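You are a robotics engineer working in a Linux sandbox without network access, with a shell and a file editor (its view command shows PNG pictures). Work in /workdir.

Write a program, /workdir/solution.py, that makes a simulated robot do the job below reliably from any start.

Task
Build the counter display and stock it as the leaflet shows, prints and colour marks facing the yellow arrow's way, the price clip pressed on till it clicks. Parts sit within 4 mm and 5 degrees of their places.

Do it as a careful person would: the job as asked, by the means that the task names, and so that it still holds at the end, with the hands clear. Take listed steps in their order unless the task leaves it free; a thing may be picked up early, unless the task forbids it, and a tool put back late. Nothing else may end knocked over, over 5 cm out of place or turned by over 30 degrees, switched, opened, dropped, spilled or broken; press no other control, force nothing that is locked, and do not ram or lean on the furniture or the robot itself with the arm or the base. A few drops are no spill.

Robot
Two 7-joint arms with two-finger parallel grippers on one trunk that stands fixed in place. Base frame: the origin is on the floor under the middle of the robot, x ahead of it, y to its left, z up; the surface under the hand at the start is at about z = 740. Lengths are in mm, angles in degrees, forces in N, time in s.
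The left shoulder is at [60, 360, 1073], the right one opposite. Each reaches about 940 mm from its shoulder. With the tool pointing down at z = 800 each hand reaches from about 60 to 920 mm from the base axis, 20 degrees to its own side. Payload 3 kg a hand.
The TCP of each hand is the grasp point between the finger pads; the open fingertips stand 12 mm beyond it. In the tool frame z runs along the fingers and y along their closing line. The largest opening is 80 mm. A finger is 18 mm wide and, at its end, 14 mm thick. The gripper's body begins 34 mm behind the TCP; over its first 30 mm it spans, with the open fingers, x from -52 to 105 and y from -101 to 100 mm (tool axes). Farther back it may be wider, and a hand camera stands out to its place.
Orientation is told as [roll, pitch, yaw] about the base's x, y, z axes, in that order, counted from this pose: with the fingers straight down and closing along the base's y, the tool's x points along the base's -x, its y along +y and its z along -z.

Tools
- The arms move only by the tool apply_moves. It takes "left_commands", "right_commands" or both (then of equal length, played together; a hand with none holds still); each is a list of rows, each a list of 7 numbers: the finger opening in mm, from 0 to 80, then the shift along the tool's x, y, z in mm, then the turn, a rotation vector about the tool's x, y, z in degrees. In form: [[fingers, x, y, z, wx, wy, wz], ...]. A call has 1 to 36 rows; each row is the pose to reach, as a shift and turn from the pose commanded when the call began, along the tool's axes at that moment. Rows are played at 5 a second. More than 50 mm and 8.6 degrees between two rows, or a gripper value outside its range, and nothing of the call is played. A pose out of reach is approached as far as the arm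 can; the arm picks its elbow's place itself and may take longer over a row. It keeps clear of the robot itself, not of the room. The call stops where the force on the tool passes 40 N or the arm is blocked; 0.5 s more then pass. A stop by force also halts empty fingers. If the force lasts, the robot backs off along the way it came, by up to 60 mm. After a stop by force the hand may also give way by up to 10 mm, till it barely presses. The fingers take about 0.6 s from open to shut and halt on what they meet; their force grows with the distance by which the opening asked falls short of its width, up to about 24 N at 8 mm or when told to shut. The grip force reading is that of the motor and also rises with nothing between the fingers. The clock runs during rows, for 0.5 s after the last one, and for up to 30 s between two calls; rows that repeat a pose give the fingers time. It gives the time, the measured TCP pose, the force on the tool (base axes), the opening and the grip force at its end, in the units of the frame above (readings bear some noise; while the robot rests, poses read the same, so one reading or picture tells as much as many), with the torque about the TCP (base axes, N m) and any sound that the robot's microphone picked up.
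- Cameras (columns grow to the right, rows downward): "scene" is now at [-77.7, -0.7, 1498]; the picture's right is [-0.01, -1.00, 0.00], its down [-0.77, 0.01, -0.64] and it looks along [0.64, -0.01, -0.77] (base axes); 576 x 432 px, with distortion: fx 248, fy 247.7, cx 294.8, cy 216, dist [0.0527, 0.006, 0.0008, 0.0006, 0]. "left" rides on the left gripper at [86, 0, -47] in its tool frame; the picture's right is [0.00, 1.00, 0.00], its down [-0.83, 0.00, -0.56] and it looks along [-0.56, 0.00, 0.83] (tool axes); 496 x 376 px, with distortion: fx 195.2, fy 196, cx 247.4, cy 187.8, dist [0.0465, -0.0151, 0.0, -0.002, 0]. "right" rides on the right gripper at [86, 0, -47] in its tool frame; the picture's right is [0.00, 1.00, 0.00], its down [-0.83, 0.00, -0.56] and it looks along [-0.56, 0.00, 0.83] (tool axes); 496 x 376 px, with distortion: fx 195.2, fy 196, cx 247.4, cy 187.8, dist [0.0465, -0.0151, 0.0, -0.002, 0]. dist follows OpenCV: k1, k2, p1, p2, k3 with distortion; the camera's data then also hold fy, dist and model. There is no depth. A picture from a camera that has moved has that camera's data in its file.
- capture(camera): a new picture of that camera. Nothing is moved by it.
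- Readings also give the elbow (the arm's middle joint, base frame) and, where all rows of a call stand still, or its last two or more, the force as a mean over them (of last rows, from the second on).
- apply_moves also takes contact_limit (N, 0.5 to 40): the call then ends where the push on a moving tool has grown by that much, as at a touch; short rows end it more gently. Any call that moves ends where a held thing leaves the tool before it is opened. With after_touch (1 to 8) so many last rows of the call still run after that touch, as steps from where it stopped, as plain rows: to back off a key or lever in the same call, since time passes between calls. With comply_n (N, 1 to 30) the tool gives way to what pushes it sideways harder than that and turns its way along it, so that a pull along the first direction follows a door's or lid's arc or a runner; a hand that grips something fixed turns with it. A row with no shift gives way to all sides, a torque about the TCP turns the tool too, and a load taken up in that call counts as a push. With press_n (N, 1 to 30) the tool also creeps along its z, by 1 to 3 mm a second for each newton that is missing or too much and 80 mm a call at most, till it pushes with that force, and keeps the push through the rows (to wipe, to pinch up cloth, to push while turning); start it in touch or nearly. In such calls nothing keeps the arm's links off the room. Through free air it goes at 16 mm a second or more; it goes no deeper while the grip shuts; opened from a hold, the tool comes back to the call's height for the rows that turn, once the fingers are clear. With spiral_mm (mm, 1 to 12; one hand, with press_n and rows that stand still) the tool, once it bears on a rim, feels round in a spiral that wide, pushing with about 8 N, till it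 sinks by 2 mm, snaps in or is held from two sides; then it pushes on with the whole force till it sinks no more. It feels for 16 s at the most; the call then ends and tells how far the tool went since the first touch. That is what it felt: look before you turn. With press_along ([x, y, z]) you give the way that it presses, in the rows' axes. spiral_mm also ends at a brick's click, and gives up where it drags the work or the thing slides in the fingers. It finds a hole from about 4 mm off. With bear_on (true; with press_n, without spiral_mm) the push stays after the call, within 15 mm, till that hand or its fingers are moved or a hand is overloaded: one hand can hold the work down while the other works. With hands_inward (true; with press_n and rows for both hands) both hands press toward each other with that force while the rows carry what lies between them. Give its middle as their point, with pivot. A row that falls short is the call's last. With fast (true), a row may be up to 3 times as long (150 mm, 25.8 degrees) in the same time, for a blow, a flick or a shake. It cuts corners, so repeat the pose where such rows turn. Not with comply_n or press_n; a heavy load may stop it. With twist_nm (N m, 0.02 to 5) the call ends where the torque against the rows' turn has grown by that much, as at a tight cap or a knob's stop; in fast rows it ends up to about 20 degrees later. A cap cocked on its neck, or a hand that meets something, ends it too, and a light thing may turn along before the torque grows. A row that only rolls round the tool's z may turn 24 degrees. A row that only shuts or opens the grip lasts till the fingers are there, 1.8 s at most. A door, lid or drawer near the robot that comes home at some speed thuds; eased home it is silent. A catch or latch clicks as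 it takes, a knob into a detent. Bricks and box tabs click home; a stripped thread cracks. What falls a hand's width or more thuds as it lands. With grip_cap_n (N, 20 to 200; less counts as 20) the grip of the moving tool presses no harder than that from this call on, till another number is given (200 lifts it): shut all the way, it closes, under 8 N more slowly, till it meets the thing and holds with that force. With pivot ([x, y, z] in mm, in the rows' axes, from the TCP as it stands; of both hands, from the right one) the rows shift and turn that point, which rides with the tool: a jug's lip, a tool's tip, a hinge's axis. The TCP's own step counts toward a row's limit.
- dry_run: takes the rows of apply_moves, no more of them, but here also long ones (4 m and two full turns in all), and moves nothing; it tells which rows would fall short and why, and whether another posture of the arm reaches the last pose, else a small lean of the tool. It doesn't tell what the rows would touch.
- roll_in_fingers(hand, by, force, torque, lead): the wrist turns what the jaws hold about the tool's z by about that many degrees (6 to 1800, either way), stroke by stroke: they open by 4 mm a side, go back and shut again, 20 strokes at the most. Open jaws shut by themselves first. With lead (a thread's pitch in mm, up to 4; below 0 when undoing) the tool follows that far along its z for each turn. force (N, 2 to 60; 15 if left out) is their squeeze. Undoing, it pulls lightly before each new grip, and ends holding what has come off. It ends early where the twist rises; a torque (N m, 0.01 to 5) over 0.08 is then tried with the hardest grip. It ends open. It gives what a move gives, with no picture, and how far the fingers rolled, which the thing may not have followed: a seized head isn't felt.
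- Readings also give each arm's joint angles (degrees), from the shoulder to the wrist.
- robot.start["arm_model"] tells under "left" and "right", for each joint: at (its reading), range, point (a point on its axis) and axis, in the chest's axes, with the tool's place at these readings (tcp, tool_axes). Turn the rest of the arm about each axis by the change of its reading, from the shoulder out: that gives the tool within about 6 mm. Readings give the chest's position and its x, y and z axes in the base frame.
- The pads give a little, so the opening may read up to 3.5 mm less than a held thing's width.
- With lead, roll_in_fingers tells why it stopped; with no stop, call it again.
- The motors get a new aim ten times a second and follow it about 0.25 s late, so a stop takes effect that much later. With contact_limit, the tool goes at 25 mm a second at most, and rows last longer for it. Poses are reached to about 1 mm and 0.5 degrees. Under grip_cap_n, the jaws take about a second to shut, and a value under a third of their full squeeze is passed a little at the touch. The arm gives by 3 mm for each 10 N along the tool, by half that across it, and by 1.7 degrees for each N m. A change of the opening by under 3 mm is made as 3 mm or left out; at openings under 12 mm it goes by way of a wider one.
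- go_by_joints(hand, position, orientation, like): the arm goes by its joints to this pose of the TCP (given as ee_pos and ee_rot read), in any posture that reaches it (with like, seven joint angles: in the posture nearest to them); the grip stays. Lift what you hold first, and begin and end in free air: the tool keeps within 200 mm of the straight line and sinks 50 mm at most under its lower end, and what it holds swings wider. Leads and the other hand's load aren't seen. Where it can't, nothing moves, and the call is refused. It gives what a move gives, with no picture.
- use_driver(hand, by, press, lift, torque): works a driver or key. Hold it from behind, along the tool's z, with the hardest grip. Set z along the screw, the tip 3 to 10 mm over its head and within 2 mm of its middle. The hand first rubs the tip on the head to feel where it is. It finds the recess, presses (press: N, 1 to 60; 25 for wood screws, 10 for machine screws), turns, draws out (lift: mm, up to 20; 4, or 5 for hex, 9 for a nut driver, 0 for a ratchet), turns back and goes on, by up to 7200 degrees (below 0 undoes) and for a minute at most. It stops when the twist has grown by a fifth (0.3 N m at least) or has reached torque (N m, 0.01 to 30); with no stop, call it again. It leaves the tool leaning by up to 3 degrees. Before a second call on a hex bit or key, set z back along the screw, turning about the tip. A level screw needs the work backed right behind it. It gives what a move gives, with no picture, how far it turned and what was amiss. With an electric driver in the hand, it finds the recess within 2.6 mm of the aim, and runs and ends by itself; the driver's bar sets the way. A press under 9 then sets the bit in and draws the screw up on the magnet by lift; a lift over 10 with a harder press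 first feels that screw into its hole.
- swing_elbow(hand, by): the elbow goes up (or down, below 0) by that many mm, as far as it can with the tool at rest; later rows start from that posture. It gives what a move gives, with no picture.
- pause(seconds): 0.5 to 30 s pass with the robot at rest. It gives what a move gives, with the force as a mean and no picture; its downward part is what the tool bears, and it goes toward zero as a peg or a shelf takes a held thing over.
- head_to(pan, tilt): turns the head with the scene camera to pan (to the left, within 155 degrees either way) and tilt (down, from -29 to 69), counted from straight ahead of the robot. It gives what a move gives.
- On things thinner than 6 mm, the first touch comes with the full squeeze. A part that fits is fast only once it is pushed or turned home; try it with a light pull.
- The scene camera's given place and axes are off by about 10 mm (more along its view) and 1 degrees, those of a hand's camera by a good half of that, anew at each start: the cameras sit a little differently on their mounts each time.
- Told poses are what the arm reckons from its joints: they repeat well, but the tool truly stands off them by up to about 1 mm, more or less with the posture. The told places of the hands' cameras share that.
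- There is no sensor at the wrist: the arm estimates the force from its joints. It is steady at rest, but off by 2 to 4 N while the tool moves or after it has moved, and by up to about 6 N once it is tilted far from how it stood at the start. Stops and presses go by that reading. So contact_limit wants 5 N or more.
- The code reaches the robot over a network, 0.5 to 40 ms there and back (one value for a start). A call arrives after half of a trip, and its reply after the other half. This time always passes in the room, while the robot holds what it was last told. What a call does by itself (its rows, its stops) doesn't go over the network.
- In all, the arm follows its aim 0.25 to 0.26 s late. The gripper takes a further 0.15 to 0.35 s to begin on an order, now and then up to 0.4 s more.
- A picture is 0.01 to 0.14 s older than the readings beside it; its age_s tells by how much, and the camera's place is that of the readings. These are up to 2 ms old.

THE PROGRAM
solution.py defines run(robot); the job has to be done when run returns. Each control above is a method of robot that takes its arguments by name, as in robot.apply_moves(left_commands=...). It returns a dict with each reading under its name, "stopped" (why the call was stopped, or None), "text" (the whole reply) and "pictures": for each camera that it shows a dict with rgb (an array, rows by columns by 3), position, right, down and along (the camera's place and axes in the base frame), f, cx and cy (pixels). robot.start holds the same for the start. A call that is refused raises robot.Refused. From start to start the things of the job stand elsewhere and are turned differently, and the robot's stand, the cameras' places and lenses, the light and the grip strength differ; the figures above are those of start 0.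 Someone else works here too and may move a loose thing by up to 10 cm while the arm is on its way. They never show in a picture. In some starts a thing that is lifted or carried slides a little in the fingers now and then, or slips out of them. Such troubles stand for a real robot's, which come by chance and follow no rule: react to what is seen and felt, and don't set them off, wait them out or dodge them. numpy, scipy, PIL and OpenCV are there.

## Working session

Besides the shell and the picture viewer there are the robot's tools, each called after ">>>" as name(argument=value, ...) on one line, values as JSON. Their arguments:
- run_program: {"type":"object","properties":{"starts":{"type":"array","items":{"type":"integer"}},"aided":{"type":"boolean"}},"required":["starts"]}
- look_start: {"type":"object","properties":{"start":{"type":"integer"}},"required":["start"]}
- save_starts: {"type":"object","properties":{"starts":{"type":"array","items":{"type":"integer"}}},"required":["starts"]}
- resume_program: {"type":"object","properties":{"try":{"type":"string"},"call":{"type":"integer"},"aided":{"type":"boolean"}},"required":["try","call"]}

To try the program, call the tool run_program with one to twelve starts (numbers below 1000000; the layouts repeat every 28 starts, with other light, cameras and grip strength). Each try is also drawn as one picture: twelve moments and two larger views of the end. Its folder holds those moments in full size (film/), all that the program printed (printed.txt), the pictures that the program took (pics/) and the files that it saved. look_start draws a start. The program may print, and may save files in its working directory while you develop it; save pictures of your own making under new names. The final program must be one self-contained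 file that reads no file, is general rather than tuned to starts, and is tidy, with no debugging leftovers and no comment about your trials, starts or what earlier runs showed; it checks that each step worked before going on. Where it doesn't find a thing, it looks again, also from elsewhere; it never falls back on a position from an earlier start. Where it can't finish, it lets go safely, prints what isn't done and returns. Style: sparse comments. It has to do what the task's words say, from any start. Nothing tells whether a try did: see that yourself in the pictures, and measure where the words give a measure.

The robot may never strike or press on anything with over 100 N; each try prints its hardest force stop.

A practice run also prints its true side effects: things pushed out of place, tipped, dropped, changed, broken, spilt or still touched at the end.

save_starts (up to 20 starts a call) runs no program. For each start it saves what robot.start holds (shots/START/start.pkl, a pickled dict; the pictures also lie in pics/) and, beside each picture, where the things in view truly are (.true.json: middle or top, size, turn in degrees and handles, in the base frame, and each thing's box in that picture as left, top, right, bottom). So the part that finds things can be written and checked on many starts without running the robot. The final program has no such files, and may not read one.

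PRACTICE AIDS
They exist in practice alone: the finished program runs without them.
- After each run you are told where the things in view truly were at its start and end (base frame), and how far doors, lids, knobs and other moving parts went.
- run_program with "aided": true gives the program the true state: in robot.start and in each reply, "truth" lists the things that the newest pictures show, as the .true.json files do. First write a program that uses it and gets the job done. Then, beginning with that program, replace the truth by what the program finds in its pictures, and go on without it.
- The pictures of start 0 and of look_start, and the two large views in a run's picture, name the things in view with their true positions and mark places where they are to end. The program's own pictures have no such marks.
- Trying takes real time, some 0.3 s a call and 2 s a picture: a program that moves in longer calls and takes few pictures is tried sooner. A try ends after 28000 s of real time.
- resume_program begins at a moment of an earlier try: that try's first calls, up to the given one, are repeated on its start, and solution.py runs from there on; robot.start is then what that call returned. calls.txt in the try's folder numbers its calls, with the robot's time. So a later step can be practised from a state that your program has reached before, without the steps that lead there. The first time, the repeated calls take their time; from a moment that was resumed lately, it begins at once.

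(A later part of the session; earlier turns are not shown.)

View /workdir/v/end079.png

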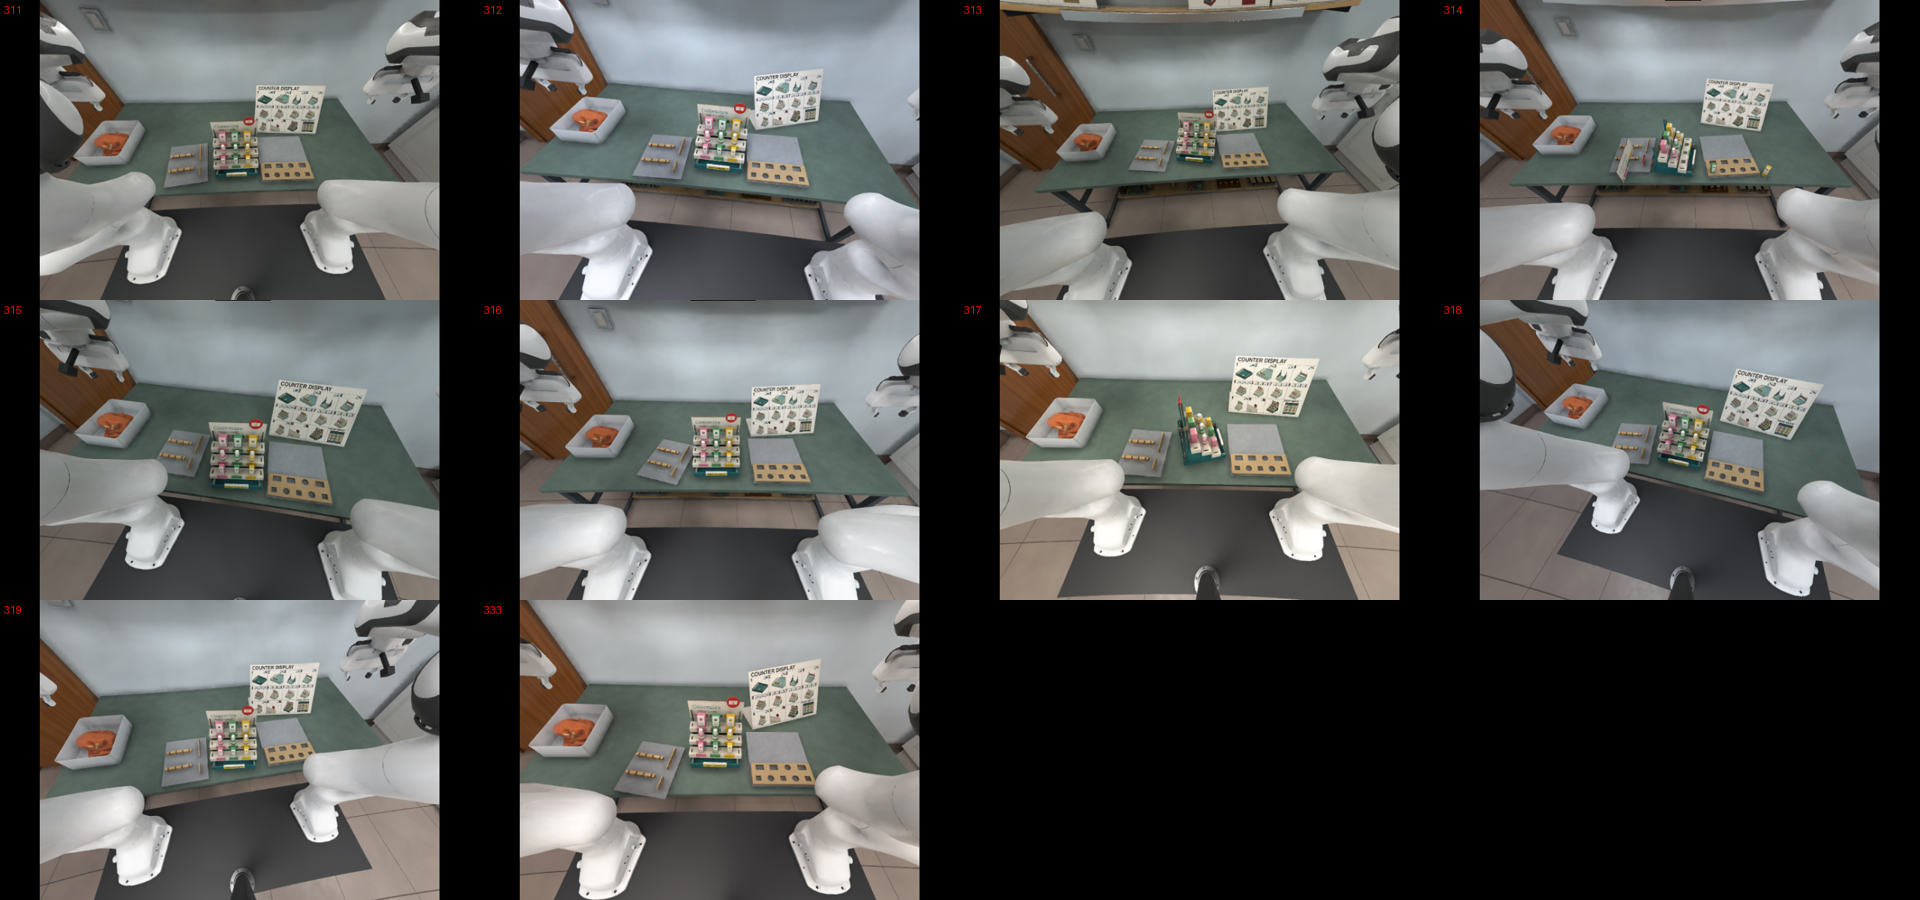

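View /workdir/runs/079_start314/film.png

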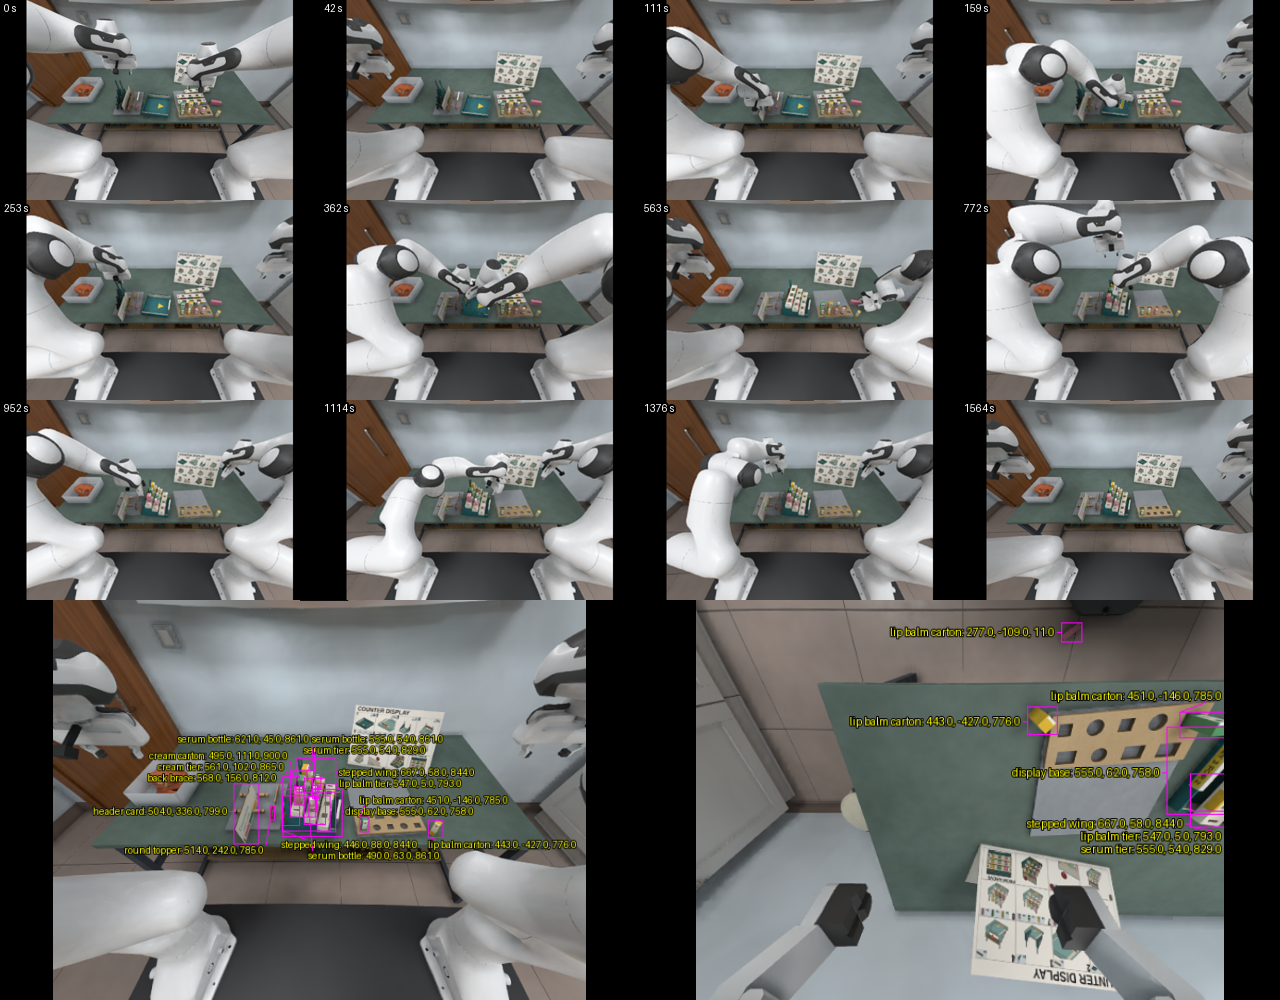

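```bash
cd /workdir && cat > m079.py <<'EOF'
import numpy as np
# base; wings(2); brace; header; topper; balm tier; balms(3); serum tier; serums(3); cream tier; cream
D={
311:"434 21 758 -89;448 -90 844 -89;445 133 844 -89;529 23 812 -90;509 22 942 -89;510 -54 990 -89;377 22 793 -90;377 87 822 -89;377 21 822 -90;377 -44 822 -89;426 21 829 -90;426 87 861 n;426 20 861 n;426 -44 861 n;476 23 865 -89;476 88 900 -89",
312:"545 72 758 -91;555 -40 844 -91;560 183 844 -91;641 69 812 -91;621 70 942 -91;619 -4 990 -92;488 74 793 -91;489 141 822 -91;489 74 822 -91;486 8 822 -91;538 73 829 -91;539 139 861 n;538 73 861 n;537 8 861 n;587 71 865 -91;589 136 900 -92",
313:"671 -13 758 -101;663 -125 844 -101;705 94 844 -101;765 -32 812 -101;745 -28 942 -101;732 -101 990 -101;615 -3 793 -101;628 62 822 -101;616 -2 822 -101;602 -68 822 -101;664 -12 829 -101;676 53 861 n;663 -12 861 n;651 -77 861 n;713 -22 865 -101;724 43 900 -101",
315:"353 93 758 -83;378 -17 844 -83;353 205 844 -83;448 103 812 -83;428 101 942 -83;437 26 990 -84;296 86 793 -84;288 152 822 -83;295 86 822 -84;303 20 822 -83;346 92 829 -84;338 157 861 n;346 92 861 n;353 25 861 n;395 97 865 -83;386 162 900 -83",
316:"527 36 758 -89;542 -75 844 -89;538 147 844 -89;623 37 812 -89;603 37 942 -89;604 -38 990 -89;472 35 793 -89;470 101 822 -89;472 35 822 -89;473 -30 822 -89;520 36 829 -89;519 102 861 n;520 36 861 n;521 -30 861 n;570 36 865 -89;570 101 900 -89",
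317:"425 38 758 13;531 75 844 13;314 26 844 13;404 131 812 13;409 112 942 13;483 129 990 13;438 -17 793 12;374 -31 822 12;439 -17 822 13;503 -3 822 13;428 31 829 13;364 16 861 n;428 30 861 n;492 45 861 n;417 79 865 13;353 64 900 12",
318:"401 143 758 -90;413 32 844 -90;413 255 844 -90;496 144 812 -90;476 143 942 -90;477 68 990 -90;343 144 793 -90;343 210 822 -90;343 144 822 -90;343 78 822 -90;394 144 829 -90;393 210 861 n;394 144 861 n;393 78 861 n;443 143 865 -90;443 209 900 -90",
319:"410 -47 758 -97;408 -159 844 -97;436 62 844 -97;504 -58 812 -97;485 -57 942 -97;476 -132 990 -97;354 -40 793 -97;363 25 822 -97;354 -40 822 -97;346 -105 822 -97;402 -46 829 -97;410 19 861 n;402 -47 861 n;393 -111 861 n;451 -53 865 -97;459 13 900 -97",
333:"482 15 758 -91;491 -97 844 -91;498 126 844 -91;578 13 812 -92;558 12 942 -92;556 -63 990 -92;425 16 793 -92;427 81 822 -92;426 15 822 -92;423 -50 822 -92;474 15 829 -92;476 81 861 n;474 16 861 n;473 -51 861 n;524 13 865 -92;526 79 900 -92"}
N=np.array([(111.5,12),(-111.5,12),(0,94.5),(0,75.5),(75,75.5),(0,-56),(-66,-56),(0,-56),(66,-56),(0,-8),(-66,-8),(0,-8),(66,-8),(0,41.5),(-66,41.5)])
for s,t in D.items():
    A=np.array([[float('nan' if x=='n' else x) for x in r.split()] for r in t.split(';')]); a=np.radians(A[0,3])
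    L=(A[1:,:2]-A[0,:2])@np.array([[np.cos(a),-np.sin(a)],[np.sin(a),np.cos(a)]])
    print(s,'worst offset %.1f mm'%np.linalg.norm(L-N,axis=1).max(),'worst turn %.0f deg'%np.nanmax(abs(A[1:,3]-A[0,3])))
EOF
python m079.py; cmp solution.py final_try9.py && echo "solution.py = tested file"; grep -n "#" solution.py | grep -v -- "-----" | cut -c1-150
```

```text
311 worst offset 2.9 mm worst turn 1 deg
312 worst offset 2.3 mm worst turn 1 deg
313 worst offset 1.7 mm worst turn 0 deg
315 worst offset 2.5 mm worst turn 1 deg
316 worst offset 3.2 mm worst turn 0 deg
317 worst offset 2.0 mm worst turn 1 deg
318 worst offset 2.2 mm worst turn 0 deg
319 worst offset 1.4 mm worst turn 0 deg
333 worst offset 2.1 mm worst turn 1 deg
solution.py = tested file
1087:            # The pose commanded is not told, so it is tracked, and in free air drawn toward the pose measured.
1502:        # The wings and the rack differ little from the table in colour.
2294:        # The jaws centre and square what they hold, and squash what is hollow.
2453:            # A long part that was held up at one end is tried again with only that end moved.
2530:        # Two full grips at once can crush a carton.
2644:        # Once it has left one of the rack's combs, it would catch on that one and drag the rack.
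2849:                # A grasp that keeps failing is given up for another.
```

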